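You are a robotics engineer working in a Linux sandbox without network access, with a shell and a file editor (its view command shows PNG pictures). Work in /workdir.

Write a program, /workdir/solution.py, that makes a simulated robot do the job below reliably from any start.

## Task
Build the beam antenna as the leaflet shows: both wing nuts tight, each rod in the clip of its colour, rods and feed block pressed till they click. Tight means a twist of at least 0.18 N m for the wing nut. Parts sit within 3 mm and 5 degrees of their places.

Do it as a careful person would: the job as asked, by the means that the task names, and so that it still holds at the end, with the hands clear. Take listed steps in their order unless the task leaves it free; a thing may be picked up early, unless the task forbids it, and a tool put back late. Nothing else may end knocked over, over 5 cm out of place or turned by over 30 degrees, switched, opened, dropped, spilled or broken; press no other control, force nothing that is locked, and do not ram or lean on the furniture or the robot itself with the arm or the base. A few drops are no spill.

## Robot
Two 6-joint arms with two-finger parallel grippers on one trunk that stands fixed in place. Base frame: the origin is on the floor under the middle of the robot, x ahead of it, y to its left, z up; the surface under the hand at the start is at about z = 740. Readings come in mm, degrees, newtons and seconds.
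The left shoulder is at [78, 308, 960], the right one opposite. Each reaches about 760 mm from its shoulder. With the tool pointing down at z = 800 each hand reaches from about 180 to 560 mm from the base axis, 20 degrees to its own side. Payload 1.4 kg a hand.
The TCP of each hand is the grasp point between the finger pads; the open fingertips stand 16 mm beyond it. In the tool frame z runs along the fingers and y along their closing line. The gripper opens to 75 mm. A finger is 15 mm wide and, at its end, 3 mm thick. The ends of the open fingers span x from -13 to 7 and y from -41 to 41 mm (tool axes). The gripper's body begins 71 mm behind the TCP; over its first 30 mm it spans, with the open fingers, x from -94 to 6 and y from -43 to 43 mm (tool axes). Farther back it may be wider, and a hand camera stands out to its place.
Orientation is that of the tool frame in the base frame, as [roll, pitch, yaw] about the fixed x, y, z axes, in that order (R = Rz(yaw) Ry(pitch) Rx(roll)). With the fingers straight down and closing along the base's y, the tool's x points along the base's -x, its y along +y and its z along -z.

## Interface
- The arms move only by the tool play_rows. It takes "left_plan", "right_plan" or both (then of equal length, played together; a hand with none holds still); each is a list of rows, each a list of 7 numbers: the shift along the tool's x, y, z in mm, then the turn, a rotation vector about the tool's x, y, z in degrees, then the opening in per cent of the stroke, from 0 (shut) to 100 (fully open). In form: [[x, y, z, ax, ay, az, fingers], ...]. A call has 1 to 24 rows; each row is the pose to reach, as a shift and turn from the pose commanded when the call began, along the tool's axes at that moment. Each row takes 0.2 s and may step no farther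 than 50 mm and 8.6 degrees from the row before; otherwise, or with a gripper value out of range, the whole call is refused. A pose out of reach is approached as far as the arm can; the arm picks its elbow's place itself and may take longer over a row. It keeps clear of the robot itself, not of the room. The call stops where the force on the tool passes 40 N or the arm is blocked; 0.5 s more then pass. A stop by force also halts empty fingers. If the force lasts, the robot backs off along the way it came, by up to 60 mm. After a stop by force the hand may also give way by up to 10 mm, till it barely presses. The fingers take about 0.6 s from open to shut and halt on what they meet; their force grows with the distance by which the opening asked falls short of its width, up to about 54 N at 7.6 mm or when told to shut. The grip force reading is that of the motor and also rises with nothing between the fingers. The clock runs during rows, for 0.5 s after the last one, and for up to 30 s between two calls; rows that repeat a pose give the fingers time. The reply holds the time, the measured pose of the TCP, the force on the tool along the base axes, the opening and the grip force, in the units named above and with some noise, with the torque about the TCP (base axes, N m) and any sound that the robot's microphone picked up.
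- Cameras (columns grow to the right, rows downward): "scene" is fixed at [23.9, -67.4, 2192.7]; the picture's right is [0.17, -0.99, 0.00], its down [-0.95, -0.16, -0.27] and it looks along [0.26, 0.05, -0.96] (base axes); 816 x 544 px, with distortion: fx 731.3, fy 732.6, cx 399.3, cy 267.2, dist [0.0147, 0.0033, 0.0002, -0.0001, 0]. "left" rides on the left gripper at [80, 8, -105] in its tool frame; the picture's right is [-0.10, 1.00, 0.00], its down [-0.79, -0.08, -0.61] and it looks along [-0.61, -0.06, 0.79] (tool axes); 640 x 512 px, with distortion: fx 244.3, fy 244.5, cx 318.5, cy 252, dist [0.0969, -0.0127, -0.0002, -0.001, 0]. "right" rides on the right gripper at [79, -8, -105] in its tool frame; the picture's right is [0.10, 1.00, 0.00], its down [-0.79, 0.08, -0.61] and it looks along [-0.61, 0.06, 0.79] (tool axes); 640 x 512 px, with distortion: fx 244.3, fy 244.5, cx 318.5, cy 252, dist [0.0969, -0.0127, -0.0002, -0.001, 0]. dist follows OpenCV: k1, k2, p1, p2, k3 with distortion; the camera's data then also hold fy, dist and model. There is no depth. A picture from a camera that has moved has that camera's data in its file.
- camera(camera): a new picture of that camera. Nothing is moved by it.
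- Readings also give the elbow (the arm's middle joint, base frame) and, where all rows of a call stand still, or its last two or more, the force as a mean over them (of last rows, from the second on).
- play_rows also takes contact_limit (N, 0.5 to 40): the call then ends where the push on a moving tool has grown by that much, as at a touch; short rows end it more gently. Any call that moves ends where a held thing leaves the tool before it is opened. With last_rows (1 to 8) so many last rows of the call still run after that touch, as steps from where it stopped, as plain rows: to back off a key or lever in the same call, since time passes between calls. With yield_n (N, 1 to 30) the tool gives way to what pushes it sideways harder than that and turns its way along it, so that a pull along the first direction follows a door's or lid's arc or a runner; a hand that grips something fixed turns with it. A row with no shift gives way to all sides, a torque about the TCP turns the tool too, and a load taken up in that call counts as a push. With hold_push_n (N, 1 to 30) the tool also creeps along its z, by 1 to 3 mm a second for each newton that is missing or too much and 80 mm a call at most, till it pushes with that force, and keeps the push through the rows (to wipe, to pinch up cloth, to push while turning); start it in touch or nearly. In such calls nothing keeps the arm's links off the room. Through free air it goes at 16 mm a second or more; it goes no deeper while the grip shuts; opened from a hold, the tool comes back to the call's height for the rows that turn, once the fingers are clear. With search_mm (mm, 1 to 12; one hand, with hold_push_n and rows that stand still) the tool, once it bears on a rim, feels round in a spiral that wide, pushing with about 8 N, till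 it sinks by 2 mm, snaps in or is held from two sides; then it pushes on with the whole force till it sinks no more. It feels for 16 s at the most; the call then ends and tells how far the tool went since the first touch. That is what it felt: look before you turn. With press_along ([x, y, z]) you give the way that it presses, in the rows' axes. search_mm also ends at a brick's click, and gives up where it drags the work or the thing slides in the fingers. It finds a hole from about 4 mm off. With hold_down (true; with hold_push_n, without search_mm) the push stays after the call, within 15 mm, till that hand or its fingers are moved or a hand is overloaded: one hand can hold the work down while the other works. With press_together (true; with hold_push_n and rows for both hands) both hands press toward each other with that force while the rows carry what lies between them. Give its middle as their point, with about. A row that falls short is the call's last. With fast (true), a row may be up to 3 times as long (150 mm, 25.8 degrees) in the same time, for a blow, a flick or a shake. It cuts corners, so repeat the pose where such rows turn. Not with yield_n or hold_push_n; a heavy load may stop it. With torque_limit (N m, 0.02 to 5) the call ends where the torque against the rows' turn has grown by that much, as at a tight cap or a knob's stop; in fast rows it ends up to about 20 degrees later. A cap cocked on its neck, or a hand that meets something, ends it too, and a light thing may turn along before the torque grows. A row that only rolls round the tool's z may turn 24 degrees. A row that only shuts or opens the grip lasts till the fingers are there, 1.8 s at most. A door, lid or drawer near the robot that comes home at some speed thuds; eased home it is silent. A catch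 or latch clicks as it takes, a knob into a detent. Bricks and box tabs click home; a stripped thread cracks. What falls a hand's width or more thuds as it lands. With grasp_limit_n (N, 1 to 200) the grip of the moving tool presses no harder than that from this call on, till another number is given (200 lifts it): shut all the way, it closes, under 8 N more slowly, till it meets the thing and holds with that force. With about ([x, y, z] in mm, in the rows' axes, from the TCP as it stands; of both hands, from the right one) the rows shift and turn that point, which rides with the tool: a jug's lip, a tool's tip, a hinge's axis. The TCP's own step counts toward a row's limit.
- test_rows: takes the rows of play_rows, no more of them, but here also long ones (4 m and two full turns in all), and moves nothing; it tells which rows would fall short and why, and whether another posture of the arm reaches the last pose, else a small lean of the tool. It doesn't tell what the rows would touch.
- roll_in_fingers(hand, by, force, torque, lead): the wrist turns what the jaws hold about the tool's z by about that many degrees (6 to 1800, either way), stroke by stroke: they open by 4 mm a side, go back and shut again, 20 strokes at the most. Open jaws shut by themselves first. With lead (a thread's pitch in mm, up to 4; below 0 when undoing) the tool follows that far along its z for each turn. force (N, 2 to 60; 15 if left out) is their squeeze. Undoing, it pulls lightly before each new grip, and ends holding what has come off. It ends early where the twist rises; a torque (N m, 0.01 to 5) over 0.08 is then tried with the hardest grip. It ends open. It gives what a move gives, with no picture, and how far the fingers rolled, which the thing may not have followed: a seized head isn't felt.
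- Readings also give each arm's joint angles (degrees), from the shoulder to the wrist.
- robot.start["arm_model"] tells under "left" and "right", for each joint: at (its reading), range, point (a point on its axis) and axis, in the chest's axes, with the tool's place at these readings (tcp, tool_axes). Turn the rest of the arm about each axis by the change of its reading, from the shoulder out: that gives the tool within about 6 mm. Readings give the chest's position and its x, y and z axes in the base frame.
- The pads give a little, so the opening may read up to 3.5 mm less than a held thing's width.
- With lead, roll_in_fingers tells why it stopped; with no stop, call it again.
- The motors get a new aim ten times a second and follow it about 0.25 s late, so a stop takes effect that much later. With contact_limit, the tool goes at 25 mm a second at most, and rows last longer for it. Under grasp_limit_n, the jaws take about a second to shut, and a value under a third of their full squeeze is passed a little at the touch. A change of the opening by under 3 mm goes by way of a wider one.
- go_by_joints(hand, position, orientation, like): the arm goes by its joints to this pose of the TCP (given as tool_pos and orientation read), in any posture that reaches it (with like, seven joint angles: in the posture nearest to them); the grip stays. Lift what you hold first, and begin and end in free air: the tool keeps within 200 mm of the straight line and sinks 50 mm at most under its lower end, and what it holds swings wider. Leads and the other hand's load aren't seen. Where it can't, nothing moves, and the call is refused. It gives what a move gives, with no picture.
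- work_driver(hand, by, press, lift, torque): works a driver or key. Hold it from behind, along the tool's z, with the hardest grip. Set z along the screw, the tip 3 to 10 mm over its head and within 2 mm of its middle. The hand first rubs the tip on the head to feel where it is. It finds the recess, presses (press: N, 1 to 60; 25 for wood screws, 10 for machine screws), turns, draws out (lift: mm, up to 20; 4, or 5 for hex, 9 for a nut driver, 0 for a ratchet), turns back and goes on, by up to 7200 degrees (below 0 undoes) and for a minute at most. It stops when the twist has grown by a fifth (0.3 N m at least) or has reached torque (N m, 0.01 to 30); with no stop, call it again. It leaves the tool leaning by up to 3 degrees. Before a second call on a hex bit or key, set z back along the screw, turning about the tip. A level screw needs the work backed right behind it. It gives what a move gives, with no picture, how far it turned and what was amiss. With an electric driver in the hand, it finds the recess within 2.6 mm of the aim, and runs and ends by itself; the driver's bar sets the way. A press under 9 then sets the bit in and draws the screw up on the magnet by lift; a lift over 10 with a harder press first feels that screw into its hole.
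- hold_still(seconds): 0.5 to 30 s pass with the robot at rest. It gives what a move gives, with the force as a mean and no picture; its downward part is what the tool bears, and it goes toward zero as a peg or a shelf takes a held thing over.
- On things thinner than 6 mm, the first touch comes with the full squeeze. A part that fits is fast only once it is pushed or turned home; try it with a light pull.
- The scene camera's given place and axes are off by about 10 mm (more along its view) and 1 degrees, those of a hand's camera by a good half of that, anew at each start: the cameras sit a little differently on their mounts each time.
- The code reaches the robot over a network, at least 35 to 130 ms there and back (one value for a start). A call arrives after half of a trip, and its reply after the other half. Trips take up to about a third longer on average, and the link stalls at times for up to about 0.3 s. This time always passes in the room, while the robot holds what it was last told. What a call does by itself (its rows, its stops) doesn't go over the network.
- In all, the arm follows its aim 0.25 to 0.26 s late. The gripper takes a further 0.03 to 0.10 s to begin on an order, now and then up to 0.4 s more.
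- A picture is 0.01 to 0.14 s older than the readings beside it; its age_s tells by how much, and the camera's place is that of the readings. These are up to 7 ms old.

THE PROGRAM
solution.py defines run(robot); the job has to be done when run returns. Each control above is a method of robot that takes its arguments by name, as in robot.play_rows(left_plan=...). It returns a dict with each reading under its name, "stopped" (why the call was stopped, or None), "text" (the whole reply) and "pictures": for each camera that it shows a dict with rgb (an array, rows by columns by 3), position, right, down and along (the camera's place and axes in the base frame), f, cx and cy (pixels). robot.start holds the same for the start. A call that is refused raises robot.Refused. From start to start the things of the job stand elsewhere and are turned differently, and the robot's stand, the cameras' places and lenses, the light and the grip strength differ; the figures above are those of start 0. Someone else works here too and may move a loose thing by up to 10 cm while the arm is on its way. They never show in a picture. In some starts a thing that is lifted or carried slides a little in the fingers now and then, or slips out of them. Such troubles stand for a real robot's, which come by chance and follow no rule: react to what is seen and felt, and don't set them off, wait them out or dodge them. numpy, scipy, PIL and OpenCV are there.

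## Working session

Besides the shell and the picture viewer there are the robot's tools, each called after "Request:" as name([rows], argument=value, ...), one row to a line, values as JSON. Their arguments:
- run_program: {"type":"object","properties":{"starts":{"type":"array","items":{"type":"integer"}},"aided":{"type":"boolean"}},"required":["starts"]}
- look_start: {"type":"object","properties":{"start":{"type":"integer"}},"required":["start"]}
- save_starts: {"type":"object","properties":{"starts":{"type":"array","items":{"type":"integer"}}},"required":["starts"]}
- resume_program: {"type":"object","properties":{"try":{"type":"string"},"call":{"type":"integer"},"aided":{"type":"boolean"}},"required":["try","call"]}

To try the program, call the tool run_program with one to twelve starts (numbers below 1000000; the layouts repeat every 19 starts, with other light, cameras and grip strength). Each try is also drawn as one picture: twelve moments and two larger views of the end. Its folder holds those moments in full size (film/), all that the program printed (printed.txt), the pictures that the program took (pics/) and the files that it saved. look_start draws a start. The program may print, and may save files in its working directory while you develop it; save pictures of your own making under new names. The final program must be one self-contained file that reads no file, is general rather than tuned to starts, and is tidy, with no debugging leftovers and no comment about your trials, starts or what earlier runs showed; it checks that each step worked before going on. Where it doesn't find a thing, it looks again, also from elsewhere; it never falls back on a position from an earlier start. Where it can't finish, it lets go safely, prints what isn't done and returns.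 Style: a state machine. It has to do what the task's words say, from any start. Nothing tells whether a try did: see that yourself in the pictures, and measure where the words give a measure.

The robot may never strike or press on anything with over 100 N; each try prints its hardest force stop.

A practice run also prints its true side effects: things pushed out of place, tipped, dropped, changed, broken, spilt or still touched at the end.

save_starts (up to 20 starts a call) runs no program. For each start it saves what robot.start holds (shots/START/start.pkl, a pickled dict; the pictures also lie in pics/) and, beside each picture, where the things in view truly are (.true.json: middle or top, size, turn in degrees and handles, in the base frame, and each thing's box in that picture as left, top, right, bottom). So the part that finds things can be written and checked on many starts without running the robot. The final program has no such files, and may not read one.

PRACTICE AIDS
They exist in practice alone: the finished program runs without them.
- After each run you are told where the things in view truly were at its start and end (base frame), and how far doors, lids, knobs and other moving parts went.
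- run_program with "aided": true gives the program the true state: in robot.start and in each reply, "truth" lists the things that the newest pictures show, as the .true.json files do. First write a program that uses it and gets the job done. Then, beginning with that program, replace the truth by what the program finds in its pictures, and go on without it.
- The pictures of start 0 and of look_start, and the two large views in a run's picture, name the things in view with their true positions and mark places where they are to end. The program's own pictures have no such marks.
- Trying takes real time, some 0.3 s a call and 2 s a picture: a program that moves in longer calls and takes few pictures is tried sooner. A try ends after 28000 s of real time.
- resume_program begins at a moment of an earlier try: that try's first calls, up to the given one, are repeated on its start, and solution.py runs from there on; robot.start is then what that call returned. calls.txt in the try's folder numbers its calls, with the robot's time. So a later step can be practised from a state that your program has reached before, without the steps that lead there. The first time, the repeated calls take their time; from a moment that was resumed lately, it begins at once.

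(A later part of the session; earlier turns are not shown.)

```bash
cd /workdir; cat runs/011_start*/log.txt
```

```text
[30 50.6] seen 0.86 [-0.05 -0.18 -0.16  0.4   0.29  0.65]
[34 56.2] at [ 0.49 -0.87  0.26 -0.27 -0.2   0.07]
[35 57.8] grip 17.5 54.2 [0.3 0.9 2.9]
[37 59.7] in hand 0.75 [-0.53  0.02 -0.13  0.43 -0.58  0.33] fixture 0.84 [-0.93 -0.59 -0.67 -0.12  0.07 -0.19]
[39 63.2] in hand 0.77 [ 0.09 -0.21 -0.13 -0.81  0.4  -0.38] fixture 0.81 [ 0.04  0.56  0.45 -0.03 -0.1   0.08]
[39 63.2] boom 0.75 [ 0.14 -0.1  -0.03]
[42 67.2] settle [ 0.19  0.03  1.96  0.1  -0.11 -0.07]
[43 67.2] in hand 0.66 [-0.02 -0.07 -0.   -0.32  0.13 -0.21] fixture 0.81 [ 0.01  0.37 -0.24  0.02 -0.03  0.02]
[43 67.2] off [-0.41  0.14 12.24  0.25  0.3   0.29]
[44 69.3] down [ 0.2  -0.06  0.11  0.13 -0.05  0.24] [ 0.9 -0.1  4.6] {'stopped': None, 't': 69.3}
[45 69.3] in hand 0.71 [-0.01 -0.09  0.03 -0.1  -0.03  0.03] fixture 0.77 [-0.4   0.49  0.57  0.08  0.03 -0.03]
[45 69.3] [([-1.0, 189.0, 792.0], 90.0, 1)]
[48 73.0] [([-1.0, 190.0, 792.0], 90.0, 0)]
[51 77.8] seen 0.0 [0. 0. 0. 0. 0. 0.]
[51 77.8] Traceback (most recent call last):
  File "/workdir/dev/exp.py", line 50, in run
    try: f(R)
         ~^^^
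  File "/workdir/dev/e3.py", line 21, in main
    H=pick(R,a,S,nut,G,32)
  File "/workdir/dev/exp.py", line 98, in pick
    a.slide(P@G,.35); off=a.settle(P@G,1.,3,height=1.2); R.log('at',off)
    ~~~~~~~^^^^^^^^^
  File "/workdir/src/g_arm.py", line 130, in slide
    raise Trouble(f"the {self.side} arm cannot reach there")
load.Trouble: the left arm cannot reach there
```

```bash
cd /workdir; ls; wc -l src/*.py dev/*.py
```

```text
dev
pics
runs
shots
solution.py
src
start0
v
   92 src/a_geometry.py
  122 src/b_shapes.py
  137 src/c_views.py
  133 src/d_things.py
  170 src/e_chain.py
   74 src/f_board.py
  203 src/g_arm.py
   18 dev/an1.py
   52 dev/ba.py
   45 dev/ba2.py
   77 dev/ba3.py
   63 dev/ba4.py
   19 dev/ba5.py
   36 dev/base.py
   14 dev/cal1.py
   46 dev/cal2.py
   27 dev/cal3.py
   38 dev/cal4.py
   33 dev/e1.py
   15 dev/e2.py
   35 dev/e3.py
  109 dev/exp.py
   40 dev/explore1.py
   36 dev/explore2.py
   21 dev/explore3.py
   17 dev/jl.py
   35 dev/kin.py
   27 dev/load.py
   11 dev/mont.py
   24 dev/t1.py
 1769 total
```

```bash
cd /workdir; cat src/a_geometry.py src/b_shapes.py src/c_views.py
```

```text
"""Builds the beam antenna of the leaflet with a two-armed robot.

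Lengths are in mm and angles in degrees; a pose is a 4 x 4 matrix in the base frame.
"""
import functools
import itertools

import cv2
import numpy as np
from scipy.spatial import ConvexHull
from scipy.spatial.transform import Rotation

cv2.setNumThreads(1)

# ---------------------------------------------------------------------------- poses

X, Y, Z = np.eye(3)


def unit(v):
    return v / np.maximum(np.linalg.norm(v, axis=-1, keepdims=True), 1e-9)


def norm(v):
    return float(np.linalg.norm(v))


def cross(a, b):
    return a[..., [1, 2, 0]] * b[..., [2, 0, 1]] - a[..., [2, 0, 1]] * b[..., [1, 2, 0]]


def turn(vector, about=None):
    """The turn by a rotation vector, about the origin or a point."""
    T = np.eye(4)
    T[:3, :3] = cv2.Rodrigues(np.radians(np.array(vector, float)))[0]
    if about is not None:
        T[:3, 3] = about - T[:3, :3] @ about
    return T


def shift(*v):
    T = np.eye(4)
    T[:3, 3] = v if len(v) == 3 else v[0]
    return T


def frame(x, z, origin=(0, 0, 0)):
    """The pose with this z axis and an x axis as near to x as it can be."""
    z = unit(np.array(z, float))
    y = unit(cross(z, np.array(x, float)))
    T = shift(origin)
    T[:3, :3] = np.column_stack([cross(y, z), y, z])
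    return T


def inverse(T):
    out = np.eye(4)
    out[:3, :3] = T[:3, :3].T
    out[:3, 3] = -T[:3, :3].T @ T[:3, 3]
    return out


def carry(T, points):
    return np.asarray(points, float) @ T[:3, :3].T + T[:3, 3]


def rotvec(T):
    return np.degrees(Rotation.from_matrix(T[:3, :3]).as_rotvec())


def angle(a, b):
    return float(np.degrees(np.arccos(np.clip(unit(a) @ unit(b), -1, 1))))


def heading(v):
    return float(np.degrees(np.arctan2(v[1], v[0])))


def difference(A, B):
    """The shift and the turn (base axes) that take pose B to pose A."""
    return np.r_[A[:3, 3] - B[:3, 3], rotvec(A @ inverse(B))]


def nudge(T, step):
    """Pose T shifted and turned about its own origin: the reverse of difference."""
    return shift(step[:3]) @ turn(step[3:], T[:3, 3]) @ T


def blend(A, B, share):
    return nudge(A, share * difference(B, A))


# ---------------------------------------------------------------------------- shapes

SHARP, ROUND_LEFT, ROUND_RIGHT = range(3)


class Shape:
    """A rigid thing made of convex solids, with points sampled along its edges."""

    def __init__(self, spacing=2.0):
        self.spacing = spacing
        self.rows, self.solids, self.corners, self.tags, self.names = [], [], [], [], []

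    def edge(self, a, b, n1, n2, tag, radius=0.0, kind=SHARP, count=None):
        a, b = np.array(a, float), np.array(b, float)
        count = count or max(1, round(norm(b - a) / self.spacing))
        for share in (np.arange(count) + 0.5) / count:
            self.rows.append(np.r_[a + share * (b - a), unit(b - a), n1, n2, radius, kind, len(self.solids)])
            self.tags.append(tag)

    def solid(self, corners, tag):
        planes = np.unique(ConvexHull(corners).equations.round(6), axis=0)
        self.solids.append(planes)
        self.corners.append(np.array(corners, float))
        self.names.append(tag)

    def box(self, low, high, tag, radius=0.0, edges=True, foot=True):
        span = np.array([low, high], float)
        inner = span + [[radius], [-radius]]
        for k in range(3 if edges else 0):
            i, j = (k + 1) % 3, (k + 2) % 3
            for si, sj in itertools.product((0, 1), repeat=2):
                ends = inner.copy()
                ends[:, i], ends[:, j] = inner[si, i], inner[sj, j]
                n1, n2 = np.eye(3)[i] * (2 * si - 1), np.eye(3)[j] * (2 * sj - 1)
                if foot or min(n1[2], n2[2]) >= 0:
                    self.edge(*ends, n1, n2, tag, radius)
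        self.solid(list(itertools.product(*((span + inner) / 2).T)), tag)

    def socket(self, middle, outer, inner, low, high, tag):
        """Four walls round an upright rectangular hole."""
        at = np.array([*middle, 0.0])
        for k, side in itertools.product((0, 1), (-1, 1)):
            out, along = np.eye(3)[k] * side, np.eye(3)[1 - k]
            for half, n in ((outer, out), (inner, -out)):
                mid = at + out * half[k] + Z * high
                self.edge(mid - along * half[1 - k], mid + along * half[1 - k], n, Z, tag)
            mid = at + out * outer[k] + Z * low
            self.edge(mid - along * outer[1 - k], mid + along * outer[1 - k], out, -Z, tag)
            across = along * side * (1 - 2 * k)
            post = at + out * outer[k] + across * outer[1 - k]
            self.edge(post + Z * low, post + Z * high, out, across, tag)
            self.solid([at + out * depth + along * outer[1 - k] * s + Z * z
                        for depth in (inner[k], outer[k]) for s in (-1, 1) for z in (low, high)], tag)

    def circle(self, middle, axis, radius, tag, hole=False):
        T = frame(X if abs(axis[0]) < 0.9 else Y, axis)
        count = max(10, round(2 * np.pi * radius / self.spacing))
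        for t in np.arange(count) * 2 * np.pi / count:
            out = T[:3, :2] @ [np.cos(t), np.sin(t)]
            point, along = middle + radius * out, cross(axis, out)
            self.edge(point - along, point + along, -out if hole else out, axis, tag, count=1)

    def cylinder(self, a, b, radius, tag, rims=(True, True), count=None):
        a, b = np.array(a, float), np.array(b, float)
        axis = unit(b - a)
        for kind in (ROUND_LEFT, ROUND_RIGHT):
            self.edge(a, b, axis, axis, tag, radius, kind, count)
        for end, out, shown in zip((a, b), (-axis, axis), rims):
            if shown:
                self.circle(end, out, radius, tag)
        T = frame(X if abs(axis[0]) < 0.9 else Y, axis)
        ring = [radius * T[:3, :2] @ [np.cos(t), np.sin(t)] for t in np.arange(8) * np.pi / 4]
        self.solid([end + r for end in (a, b) for r in ring], tag)

    def plate(self, outline, half, tag, shown):
        """A convex outline in the x-z plane, thick along y; shown lists the sides that are edges."""
        points = np.array([[x, 0, z] for x, z in outline], float)
        sides = [(points[i], points[(i + 1) % len(points)]) for i in range(len(points))]
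        normals = [unit(cross(b - a, Y)) for a, b in sides]
        normals = [n * np.sign(n @ (a - points.mean(0))) for n, (a, _) in zip(normals, sides)]
        for i in shown:
            a, b = sides[i]
            for s in (-1, 1):
                self.edge(a + s * half * Y, b + s * half * Y, normals[i], s * Y, tag)
            if (i + 1) % len(points) in shown:
                self.edge(b - half * Y, b + half * Y, normals[i], normals[(i + 1) % len(points)], tag)
        self.solid([p + s * half * Y for p in points for s in (-1, 1)], tag)

    def done(self):
        rows = np.array(self.rows)
        self.point, self.along, self.n1, self.n2 = (rows[:, i:i + 3] for i in (0, 3, 6, 9))
        self.radius, self.kind = rows[:, 12], rows[:, 13]
        self.tags = np.array(self.tags)
        self.planes = np.vstack(self.solids)
        self.first = np.cumsum([0] + [len(s) for s in self.solids[:-1]])
        self.hull = np.vstack(self.corners)
        self.middle = (self.hull.min(0) + self.hull.max(0)) / 2
        return self

    def outline(self, eye):
        """Where the edge samples show from the eye, and which of them make an edge in its picture."""
        sight = self.point - eye
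        front1, front2 = (sight * self.n1).sum(1) < 0, (sight * self.n2).sum(1) < 0
        aside, out = unit(cross(self.along, sight)), unit(self.n1 + self.n2)
        curved = self.kind >= ROUND_LEFT
        side = np.where(curved, np.where(self.kind == ROUND_LEFT, 1, -1), np.sign((aside * out).sum(1)))
        rim = curved | (front1 != front2)
        points = self.point + self.radius[:, None] * np.where(rim[:, None], aside * side[:, None], out)
        return points, rim | (front1 & (self.radius < 1))

    def hides(self, eye, points, depth=0.35):
        """Which points lie behind or inside this shape, seen from the eye."""
        normals = self.planes[:, :3].astype(np.float32)
        start = (normals @ eye + self.planes[:, 3] + depth).astype(np.float32)
        rate = (points - eye).astype(np.float32) @ normals.T
        rate[np.abs(rate) < 1e-6] = 1e-6
        meet = -start / rate
        enter = np.maximum.reduceat(np.where(rate < 0, meet, 0), self.first, axis=1)
        leave = np.minimum.reduceat(np.where(rate > 0, meet, 1), self.first, axis=1)
        return (enter < leave).any(1)


# ---------------------------------------------------------------------------- pictures


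class View:
    """One picture with its lens and the best known pose of its camera."""

    def __init__(self, picture):
        self.rgb = np.ascontiguousarray(picture["rgb"], np.uint8)
        self.lens = np.array([[picture["f"], 0, picture["cx"]],
                              [0, picture.get("fy", picture["f"]), picture["cy"]], [0, 0, 1]])
        self.dist = np.array(picture.get("dist", [0] * 5), float)
        self.pose = frame(picture["right"], picture["along"], picture["position"])
        self.blind = np.zeros(self.rgb.shape[:2], bool)
        self.smooth = None

    def tones(self):
        if self.smooth is None:
            self.smooth = cv2.GaussianBlur(self.rgb.astype(np.float32), (0, 0), 0.6)
        return self.smooth

    def pixels(self, points):
        local = (points - self.pose[:3, 3]) @ self.pose[:3, :3]
        depth = np.maximum(local[..., 2], 1e-3)
        x, y = local[..., 0] / depth, local[..., 1] / depth
        k1, k2, p1, p2, k3 = self.dist
        r2 = np.minimum(x * x + y * y, 3.0)
        scale = 1 + r2 * (k1 + r2 * (k2 + r2 * k3))
        u = x * scale + p2 * r2 + 2 * x * np.clip(p1 * y + p2 * x, -0.01, 0.01)
        v = y * scale + p1 * r2 + 2 * y * np.clip(p1 * y + p2 * x, -0.01, 0.01)
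        return np.clip(np.stack([u, v], -1) * self.lens[[0, 1], [0, 1]] + self.lens[:2, 2], -9000, 9000)

    def rays(self, pixels):
        flat = cv2.undistortPoints(np.array(pixels, float).reshape(-1, 1, 2), self.lens, self.dist)[:, 0]
        return unit(np.c_[flat, np.ones(len(flat))]) @ self.pose[:3, :3].T

    def on_level(self, pixels, z):
        rays = self.rays(pixels)
        return self.pose[:3, 3] + rays * ((z - self.pose[2, 3]) / np.minimum(rays[:, 2:], -1e-3))

    def shows(self, pixels, margin=3):
        high, wide = self.blind.shape
        u, v = np.rint(pixels).astype(int).T
        inside = (u >= margin) & (u < wide - margin) & (v >= margin) & (v < high - margin)
        return inside & ~self.blind[v.clip(0, high - 1), u.clip(0, wide - 1)]

    def sample(self, image, pixels):
        grid = pixels.astype(np.float32).reshape(len(pixels), -1, 2)
        values = cv2.remap(image, grid, None, cv2.INTER_LINEAR, borderMode=cv2.BORDER_REPLICATE)
        return values.reshape(*pixels.shape[:-1], -1)

    def visible(self, shape, pose, others=(), most=None):
        """The indices of a shape's edge samples that this picture should show."""
        eye = carry(inverse(pose), self.pose[:3, 3])
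        local, facing = shape.outline(eye)
        points = carry(pose, local)
        index = np.flatnonzero(facing & self.shows(self.pixels(points)))
        if most and len(index) > most:
            nearness = np.cumsum(1 / np.linalg.norm(local[index] - eye, axis=1) ** 2)
            index = index[np.unique(np.searchsorted(nearness, np.linspace(0, nearness[-1], most, endpoint=False)))]
        for other, place in ((shape, pose), *others):
            if len(index):
                back = inverse(place)
                index = index[~other.hides(carry(back, self.pose[:3, 3]), carry(back, points[index]))]
        return index

    def edges(self, shape, pose, index, reach):
        """Looks across these edge samples for steps in the picture.

        Gives their points, the pixels that each moves across its edge per mm, and the offsets and
        strengths of the steps nearby.
        """
        points = carry(pose, shape.outline(carry(inverse(pose), self.pose[:3, 3]))[0][index])
        pixel = self.pixels(points)
        slopes = (self.pixels(points[:, None] + 0.1 * np.eye(3)) - pixel[:, None]) / 0.1
        along = unit(np.einsum("nk,nki->ni", shape.along[index] @ pose[:3, :3].T, slopes))
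        across = along[:, ::-1] * [1, -1]
        steps = np.arange(-reach - 1, reach + 1.1, 0.5)
        grid = (pixel[:, None, None] + steps[:, None, None] * across[:, None, None]
                + np.array([-1.0, 0, 1])[:, None] * along[:, None, None])
        profile = self.sample(self.tones(), grid).mean(2)
        change = profile[:, 2:] - profile[:, :-2]
        grey = change.mean(2)
        size = np.sqrt(grey ** 2 + 3 * ((change - grey[..., None]) ** 2).sum(2))
        before, middle, after = size[:, :-2], size[:, 1:-1], size[:, 2:]
        peak = (middle >= before) & (middle > after)
        offset = steps[2:-2] + 0.25 * (after - before) / np.maximum(2 * middle - before - after, 1e-6)
        contrast = middle / (profile[:, 2:-2].mean(2) + 30)
        strength = np.where(peak, contrast ** 3 / (contrast ** 3 + 0.055 ** 3), 0)
        best = np.argsort(-strength * np.exp(-0.5 * (steps[2:-2] / reach) ** 2), axis=1)[:, :4]
        pick = lambda a: np.take_along_axis(a, best, 1)
        return points, np.einsum("nki,ni->nk", slopes, across), pick(offset).clip(-99, 99), pick(strength)


def match(offsets, strengths, expected, spread):
    """The step that each edge sample most likely belongs to, and how far that can be trusted."""
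    likely = strengths * np.exp(-0.5 * ((offsets - expected[:, None]) / spread) ** 2)
    total = likely.sum(1)
    return (likely * offsets).sum(1) / (total + 1e-9), total / (total + 0.25)


def fit(shape, pose, views, doubt, reaches=(6, 3, 2), others=(), prior=None, most=None, pivot=None):
    """Moves a shape till its edges lie on those of the pictures.

    doubt gives how far off the prior pose may be, as a shift and a turn about the pivot (a point in the
    shape's frame): six standard deviations, or their covariance.
    Gives the pose, the share of its edges that were found, and the information matrix of the match.
    """
    lever = shift(shape.middle if pivot is None else pivot)
    prior = (pose if prior is None else prior) @ lever
    stiffness = np.linalg.inv(doubt) if np.ndim(doubt) == 2 else np.diag(1 / np.square(doubt))
    found, information = 0.0, np.zeros((6, 6))
    for reach in reaches:
        seen = [(view, view.visible(shape, pose, others, most)) for view in views]
        seen = [view.edges(shape, pose, index, reach) for view, index in seen if len(index)]
        if sum(len(s[0]) for s in seen) < 8:
            return pose, 0.0, np.zeros((6, 6))
        points, slopes, offsets, strengths = (np.concatenate(part) for part in zip(*seen))
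        handle = pose @ lever
        J = np.c_[slopes, np.radians(cross(points - handle[:3, 3], slopes))]
        step, away = np.zeros(6), difference(handle, prior)
        for spread in np.geomspace(reach / 2, max(0.6, reach / 5), 6):
            target, trust = match(offsets, strengths, J @ step, spread)
            weight = trust / (1 + spread ** 2)
            information = J.T @ (J * weight[:, None])
            step = np.linalg.solve(information + stiffness, J.T @ (weight * target) - stiffness @ away)
        pose = nudge(handle, step) @ inverse(lever)
        found = float((strengths * np.exp(-0.5 * ((offsets - (J @ step)[:, None]) / 0.8) ** 2)).max(1).mean())
    return pose, found, information


def locate(view, shape, doubt, reaches, others=(), starts=(np.zeros(6),)):
    """Corrects the pose of a picture's camera by a shape at the origin, trying each of the starts."""
    eye = view.pose[:3, 3]
    guesses = [nudge(shift(eye), start) @ shift(-eye) for start in starts]
    pose, found, information = max((fit(shape, guess, [view], doubt, reaches, others, np.eye(4), 600, eye)
                                    for guess in guesses), key=lambda result: result[1])
    return inverse(pose) @ view.pose, found, information
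```

```bash
cd /workdir; cat src/d_things.py src/e_chain.py
```

```text
# ---------------------------------------------------------------------------- the kit and the hand

TABLE, MAT, BOOM_TOP, CLIP_TOP, STUD_TOP = 740.0, 752.0, 785.7, 794.0, 797.2
MAT_LOW, MAT_HIGH = np.array([-195.0, -430.0]), np.array([145.0, 430.0])
STUDS = (218.0, 160.0)
CLIPS = {"black": 116, "white": 64, "brown": 22, "red": -22, "orange": -68, "yellow": -116, "green": -166, "blue": -218}
LENGTHS = {"black": 176, "white": 164, "brown": 154, "red": 150, "orange": 146, "yellow": 142, "green": 138,
           "blue": 134}
STROKE = 75.0


def add_outline(shape):
    shape.spacing = 8
    shape.box([*MAT_LOW, TABLE], [*MAT_HIGH, MAT], "mat", foot=False)
    return shape


def add_board(shape):
    """The work board with its cradle, holders, rails and pegs."""
    for side in (-1, 1):
        for y in (189, 0, -191):
            shape.box((side * 16.3 - 5.4, y - 9, MAT), (side * 16.3 + 5.4, y + 9, 777.5), "post", 0.8)
        shape.box((-14.6, side * 240.45 - 3.05, MAT), (14.6, side * 240.45 + 3.05, 777.1), "stop", 0.8)
        for x in (-130, -60, 10, 80):
            shape.socket((x, side * 338), (11.15, 12.1), (6.8, 7.8), MAT, 763.5, "holder")
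    shape.socket((-143, -140), (11.2, 9.2), (6.8, 4.7), MAT, 763.6, "holder")
    for y in (158, 122):
        shape.box((-165, y - 5, MAT), (-121, y + 5, 765.3), "rail", 0.8)
    for y in (35, -40):
        shape.cylinder((-143, y, MAT), (-143, y, 759.8), 2.2, "peg", (False, True))
    return add_outline(shape)


def add_boom(shape):
    shape.box((-9.6, -234.3, 765.7), (9.6, 234.3, BOOM_TOP), "boom")
    for colour, y in CLIPS.items():
        shape.socket((0, y), (10.15, 9.2), (7.05, 6.0), BOOM_TOP, 794.3, colour)
        shape.box((-10.15, y - 9.2, 771.8), (10.15, y + 9.2, BOOM_TOP), colour, edges=False)
        for side in (-1, 1):
            shape.edge((side * 10.15, y - 9.2, 771.8), (side * 10.15, y + 9.2, 771.8), side * X, -Z, colour)
            for end in (-1, 1):
                corner = np.array([side * 10.15, y + end * 9.2, 0])
                shape.edge(corner + 771.8 * Z, corner + BOOM_TOP * Z, side * X, end * Y, colour)
    for y in STUDS:
        shape.cylinder((0, y, BOOM_TOP), (0, y, STUD_TOP), 2.6, "stud", (False, True))
    return shape


def rod_shape(colour):
    """A rod along y, on its plug."""
    shape = Shape(1.5)
    shape.box((-10, -14, 8), (10, 14, 23.8), "body", 1.2)
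    shape.box((-5.9, -6.9, 0), (5.9, 6.9, 8.5), "plug")
    if colour == "white":
        shape.socket((0, 0), (6.9, 8.95), (5.2, 7.2), 23.8, 31.8, "socket")
    shape.spacing = 3
    for side in (-1, 1):
        shape.cylinder((0, side * 14, 15.8), (0, side * LENGTHS[colour] / 2, 15.8), 3, "bar", (False, True))
    return shape.done()


def feed_shape():
    shape = Shape(1.5)
    shape.box((-10, -15, 7), (10, 15, 23), "body", 1.5)
    shape.box((-4, -6, 0), (4, 6, 7.5), "plug")
    shape.cylinder((0, 0, 23), (0, 0, 30.6), 3.2, "post", (False, True))
    return shape.done()


def nut_shape():
    """A wing nut with its wings along x."""
    shape = Shape(1.0)
    shape.cylinder((0, 0, 0), (0, 0, 9.1), 6, "body")
    shape.circle(9.1 * Z, Z, 3, "bore", hole=True)
    shape.circle(0 * Z, -Z, 3, "bore", hole=True)
    wing = [(5, 1.45), (9.6, 4.05), (15.9, 11.3), (15.6, 19.1), (10.8, 19.7), (5, 9.05)]
    for side in (-1, 1):
        shape.plate([(side * x, z) for x, z in wing], 1.3, "wing", range(5))
    return shape.done()


def bracket_shape():
    """The mast bracket with its holes along x."""
    shape = Shape(2.0)
    shape.box((-42, -17.9, 0), (42, 17.9, 4.2), "plate")
    for x in (-29, 29):
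        shape.circle(np.array([x, 0, 4.2]), Z, 3.7, "hole", hole=True)
        shape.circle(np.array([x, 0, 0]), -Z, 3.7, "hole", hole=True)
    shape.box((-7.3, -17, 2.5), (7.3, 17, 12), "saddle", 1.5, foot=False)
    shape.spacing = 4
    for x in (-4.9, -3.3, -0.8, 0.8, 3.3, 4.9):
        shape.edge((x, -15, 12.3), (x, 15, 12.3), Z, Z, "stripe")
    return shape.done()


# Cross-sections of a finger: z, front and back x, and inner and outer y from its pad.
FINGER = [(16, 5.7, -3.8, 0, 2.75), (8, 6.2, -11.2, 0, 4.15), (-2, 6, -20.7, 0.3, 5.6), (-20, 7.3, -34.7, 1.1, 9.8),
          (-38, 6.5, -44, 2.4, 18.7), (-55, 6.5, -75, 3, 24.5), (-71, 6, -94, 3, 24.5)]


def finger_rings(opening, side):
    return [np.array([(x, side * (opening / 2 + y), z)
                      for x, y in ((front, outer), (front, inner), (back, inner), (back, inner + 2))])
            for z, front, back, inner, outer in FINGER]


@functools.lru_cache(maxsize=64)
def hand_shape(opening):
    """The fingers and the gripper's body, in the tool frame."""
    shape = Shape(1.5)
    for side in (-1, 1):
        rings = finger_rings(opening, side)
        shape.edge(rings[0][0], rings[0][1], X, Z, "finger", count=2)
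        shape.edge(rings[0][1], rings[0][2], -side * Y, Z, "finger")
        for k, (a, b) in enumerate(zip(rings, rings[1:])):
            if k < 4:
                shape.edge(a[0], b[0], X, unit(side * Y + 0.5 * Z - 0.3 * X), "finger")
                shape.edge(a[1], b[1], X, -side * Y, "finger")
                shape.edge(a[2], b[2], -X, -side * Y, "finger")
            shape.solid(np.vstack([a, b]), "finger")
    shape.box((-94, -50, -105), (8, 50, -54), "body", edges=False)
    shape.box((-80, -38, -170), (-5, 38, -100), "wrist", edges=False)
    return shape.done()


OUTLINE = add_outline(Shape()).done()
BOARD = add_board(Shape(2.5)).done()
BOOM = add_boom(Shape(2.5)).done()
FIXTURE = add_board(add_boom(Shape(2.5))).done()
SHAPES = {**{colour: rod_shape(colour) for colour in CLIPS}, "feed": feed_shape(), "nut": nut_shape(),
          "bracket": bracket_shape()}


# ---------------------------------------------------------------------------- arm geometry


def wrap(degrees):
    return (degrees + 180) % 360 - 180


class Chain:
    """The joints of one arm as its readings describe them, in the robot's base frame."""

    def __init__(self, model, chest):
        used = [i for i, (low, high) in enumerate(model["range"]) if high > low]
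        self.used, self.at, self.limits = used, np.array(model["at"])[used], np.array(model["range"])[used]
        self.points, self.axes = np.array(model["point"])[used] + chest, unit(np.array(model["axis"])[used])
        self.home = frame(model["tool_axes"][0], model["tool_axes"][2], np.array(model["tcp"]) + chest)
        self.wrist = self.points[5] + self.axes[5] * ((self.points[4] - self.points[5]) @ self.axes[5])

    def forward(self, joints):
        """For rows of joint angles: the tool's poses, and each joint's axis and a point on it."""
        turns = np.radians(np.atleast_2d(joints) - self.at)
        T = np.tile(np.eye(4), (len(turns), 1, 1))
        axes, points = [], []
        for axis, point, t in zip(self.axes, self.points, turns.T):
            axes.append(T[:, :3, :3] @ axis)
            points.append(T[:, :3, :3] @ point + T[:, :3, 3])
            K = cross(np.eye(3), axis)
            step = np.tile(np.eye(4), (len(turns), 1, 1))
            step[:, :3, :3] += np.sin(t)[:, None, None] * K + (1 - np.cos(t))[:, None, None] * (K @ K)
            step[:, :3, 3] = point - step[:, :3, :3] @ point
            T = T @ step
        return T @ self.home, np.stack(axes, 1), np.stack(points, 1)

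    def solve(self, poses):
        """The elbow-up joint angles for rows of poses. Out of reach, the elbow's angle falls below its range."""
        def flat(v, radial):
            return (v * radial).sum(-1) + 1j * v[..., 2]

        normal, base = self.axes[1], self.points[0]
        ahead = cross(normal, Z)
        shoulder, elbow, hinge, wrist = (flat(p - base, ahead) for p in (*self.points[1:4], self.wrist))
        upper, fore, link, along = elbow - shoulder, hinge - elbow, wrist - hinge, self.home[:3, 2]
        goal = poses[:, :3, :3] @ carry(inverse(self.home), self.wrist) + poses[:, :3, 3] - base
        radial = unit(goal * [1, 1, 0])
        pitch = np.exp(1j * np.angle(flat(poses[:, :3, 2], radial) / flat(along, ahead)))
        span = flat(goal, radial) - link * pitch - shoulder
        cosine = (abs(span) ** 2 - abs(upper) ** 2 - abs(fore) ** 2) / (2 * abs(upper * fore))
        bend = np.angle(fore / upper) + np.arccos(cosine.clip(-1, 1))
        lift = -np.angle(span / (upper + fore * np.exp(-1j * bend)))
        swing = np.angle((radial[:, 0] + 1j * radial[:, 1]) / (ahead[0] + 1j * ahead[1])) * self.axes[0, 2]
        lean = np.arcsin((poses[:, :3, 2] * cross(Z, radial)).sum(1).clip(-1, 1)) - np.arcsin(along @ normal)
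        pin = flat(self.axes[4], ahead) * pitch
        pin = np.einsum("nij,ni->nj", poses[:, :3, :3], pin.real[:, None] * radial + pin.imag[:, None] * Z)
        roll = np.radians(heading(self.axes[4] @ self.home[:3, :3])) - np.arctan2(pin[:, 1], pin[:, 0])
        joints = wrap(self.at + np.degrees(np.column_stack([
            swing, lift, bend, -np.angle(pitch) - lift - bend, lean * np.sign(cross(self.axes[4], along) @ normal),
            roll * np.sign(self.axes[5] @ along)])))
        joints[:, 2] -= 200 * np.maximum(cosine - 1, 0)
        return joints

    def room(self, joints):
        """How many degrees each posture has left to its nearest limit or to a stretched elbow."""
        low, high = self.limits.T
        return np.minimum(joints - np.maximum(low, [-180, -180, 30, -180, 15, -180]),
                          np.minimum(high, [180, 180, 180, 180, 165, 180]) - joints).min(-1)

    def weights(self, joints):
        """Roughly the torque that gravity puts on each joint, in N m."""
        tool, axes, points = self.forward(joints)
        hand = tool[:, :3, :3] @ [-44, 0, -120] + tool[:, :3, 3]
        torque = np.zeros((len(tool), 6))
        for weight, place, count in ((7.8, points[:, 2], 2), (8.8, points[:, 3], 3), (8.8, hand, 6)):
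            torque[:, :count] += (axes * cross(place[:, None] - points, -weight * Z)).sum(2)[:, :count] / 1000
        return torque


def differences(A, B):
    turns = Rotation.from_matrix(A[:, :3, :3] @ B[:, :3, :3].transpose(0, 2, 1)).as_rotvec()
    return np.c_[A[:, :3, 3] - B[:, :3, 3], np.degrees(turns)]


class Calibration:
    """Where a hand and its camera truly are on the bench, learnt from the pictures.

    The unknowns, six each: the arm's stand; each joint's offset, sag, backlash and scale; the camera's mount.
    """

    DOUBT = np.r_[25, 25, 12, 1.2, 1.2, 2.5, [2] * 6, 0.1, 0.3, 0.3, 0.7, 0.7, 0.7, [0.06] * 6, [1] * 6,
                  5, 4, 6, 0.6, 0.6, 0.6]
    USUAL = np.r_[[0] * 18, -0.17, -0.03, -0.03, -0.03, -0.06, -0.03, [0] * 12]
    GRAIN = np.diag([0.15, 0.15, 0.15, 0.04, 0.04, 0.04]) ** 2

    def __init__(self, chain, stand, mount):
        self.chain, self.given_stand, self.given_mount = chain, stand @ shift(chain.points[0]), mount
        self.values, self.covariance = self.USUAL.copy(), np.diag(self.DOUBT ** 2)
        self.sights, self.glances = [], []

    @property
    def stand(self):
        return nudge(self.given_stand, self.values[:6]) @ shift(-self.chain.points[0])

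    @property
    def mount(self):
        return nudge(self.given_mount, self.values[30:])

    def terms(self, joints, slack):
        joints = np.atleast_2d(joints)
        return np.stack([np.ones_like(joints), self.chain.weights(joints), np.clip(slack / 0.2, -1, 1) + 0 * joints,
                         (joints - [0, 40, 90, 40, 90, 0]) / 100], 1)

    def errors(self, joints, slack):
        return (self.terms(joints, slack) * self.values[6:30].reshape(4, 6)).sum(1)

    def tools(self, joints, slack=0.0):
        return self.stand @ self.chain.forward(joints + self.errors(joints, slack))[0]

    def joints(self, poses, slack=0.0):
        """The readings at which the tool truly has these poses."""
        true = self.chain.solve(inverse(self.stand) @ poses)
        return true - self.errors(true - self.errors(true, slack), slack)

    def cameras(self, joints, slack):
        """The camera's poses, and how they change with the unknowns."""
        stand, terms = self.stand, self.terms(joints, slack)
        tool, axes, points = self.chain.forward(joints + (terms * self.values[6:30].reshape(4, 6)).sum(1))
        tool, axes, points = stand @ tool, axes @ stand[:3, :3].T, carry(stand, points)
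        camera = tool @ self.mount
        eye = camera[:, None, :3, 3]
        J = np.zeros((len(camera), 36, 6))
        J[:, :6] = np.eye(6)
        J[:, 3:6, :3] = np.radians(cross(np.eye(3), eye - points[:, :1]))
        turns = np.concatenate([np.radians(cross(axes, eye - points)), axes], 2)
        J[:, 6:30] = (terms[..., None] * turns[:, None]).reshape(-1, 24, 6)
        J[:, 30:33, :3] = J[:, 33:, 3:] = tool[:, :3, :3].transpose(0, 2, 1)
        return camera, J.transpose(0, 2, 1)

    def expect(self, joints, slack):
        camera, J = self.cameras(joints, slack)
        return camera[0], J[0] @ self.covariance @ J[0].T + 6 * self.GRAIN

    def trust(self, information):
        return information @ np.linalg.inv(2 * np.eye(6) + self.GRAIN @ information)

    def add_sight(self, joints, slack, camera, information):
        """A picture of the board put the camera at this pose on the bench."""
        self.sights.append((joints, slack, camera, self.trust(information)))
        self.update()

    def add_glance(self, mount, information):
        """A picture of the fingers put the camera at this pose in the tool frame."""
        self.glances.append((mount, self.trust(information) / (1 + len(self.glances) / 4)))
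        self.update()

    def update(self):
        for _ in range(3):
            H = np.diag(1 / self.DOUBT ** 2)
            pull = H @ (self.USUAL - self.values)
            rows = [(difference(mount, self.mount), np.eye(36)[30:], W) for mount, W in self.glances]
            if self.sights:
                joints, slack, seen, trust = (np.array(part) for part in zip(*self.sights))
                camera, J = self.cameras(joints, slack)
                rows += zip(differences(seen, camera), J, trust)
            for off, J, W in rows:
                misfit = off @ np.linalg.solve(np.eye(6) + W @ J @ self.covariance @ J.T, W) @ off
                W = W / (1 + misfit / 25)
                H, pull = H + J.T @ W @ J, pull + J.T @ W @ off
            covariance = np.linalg.inv(H)
            self.values = self.values + covariance @ pull
        self.covariance = covariance
```

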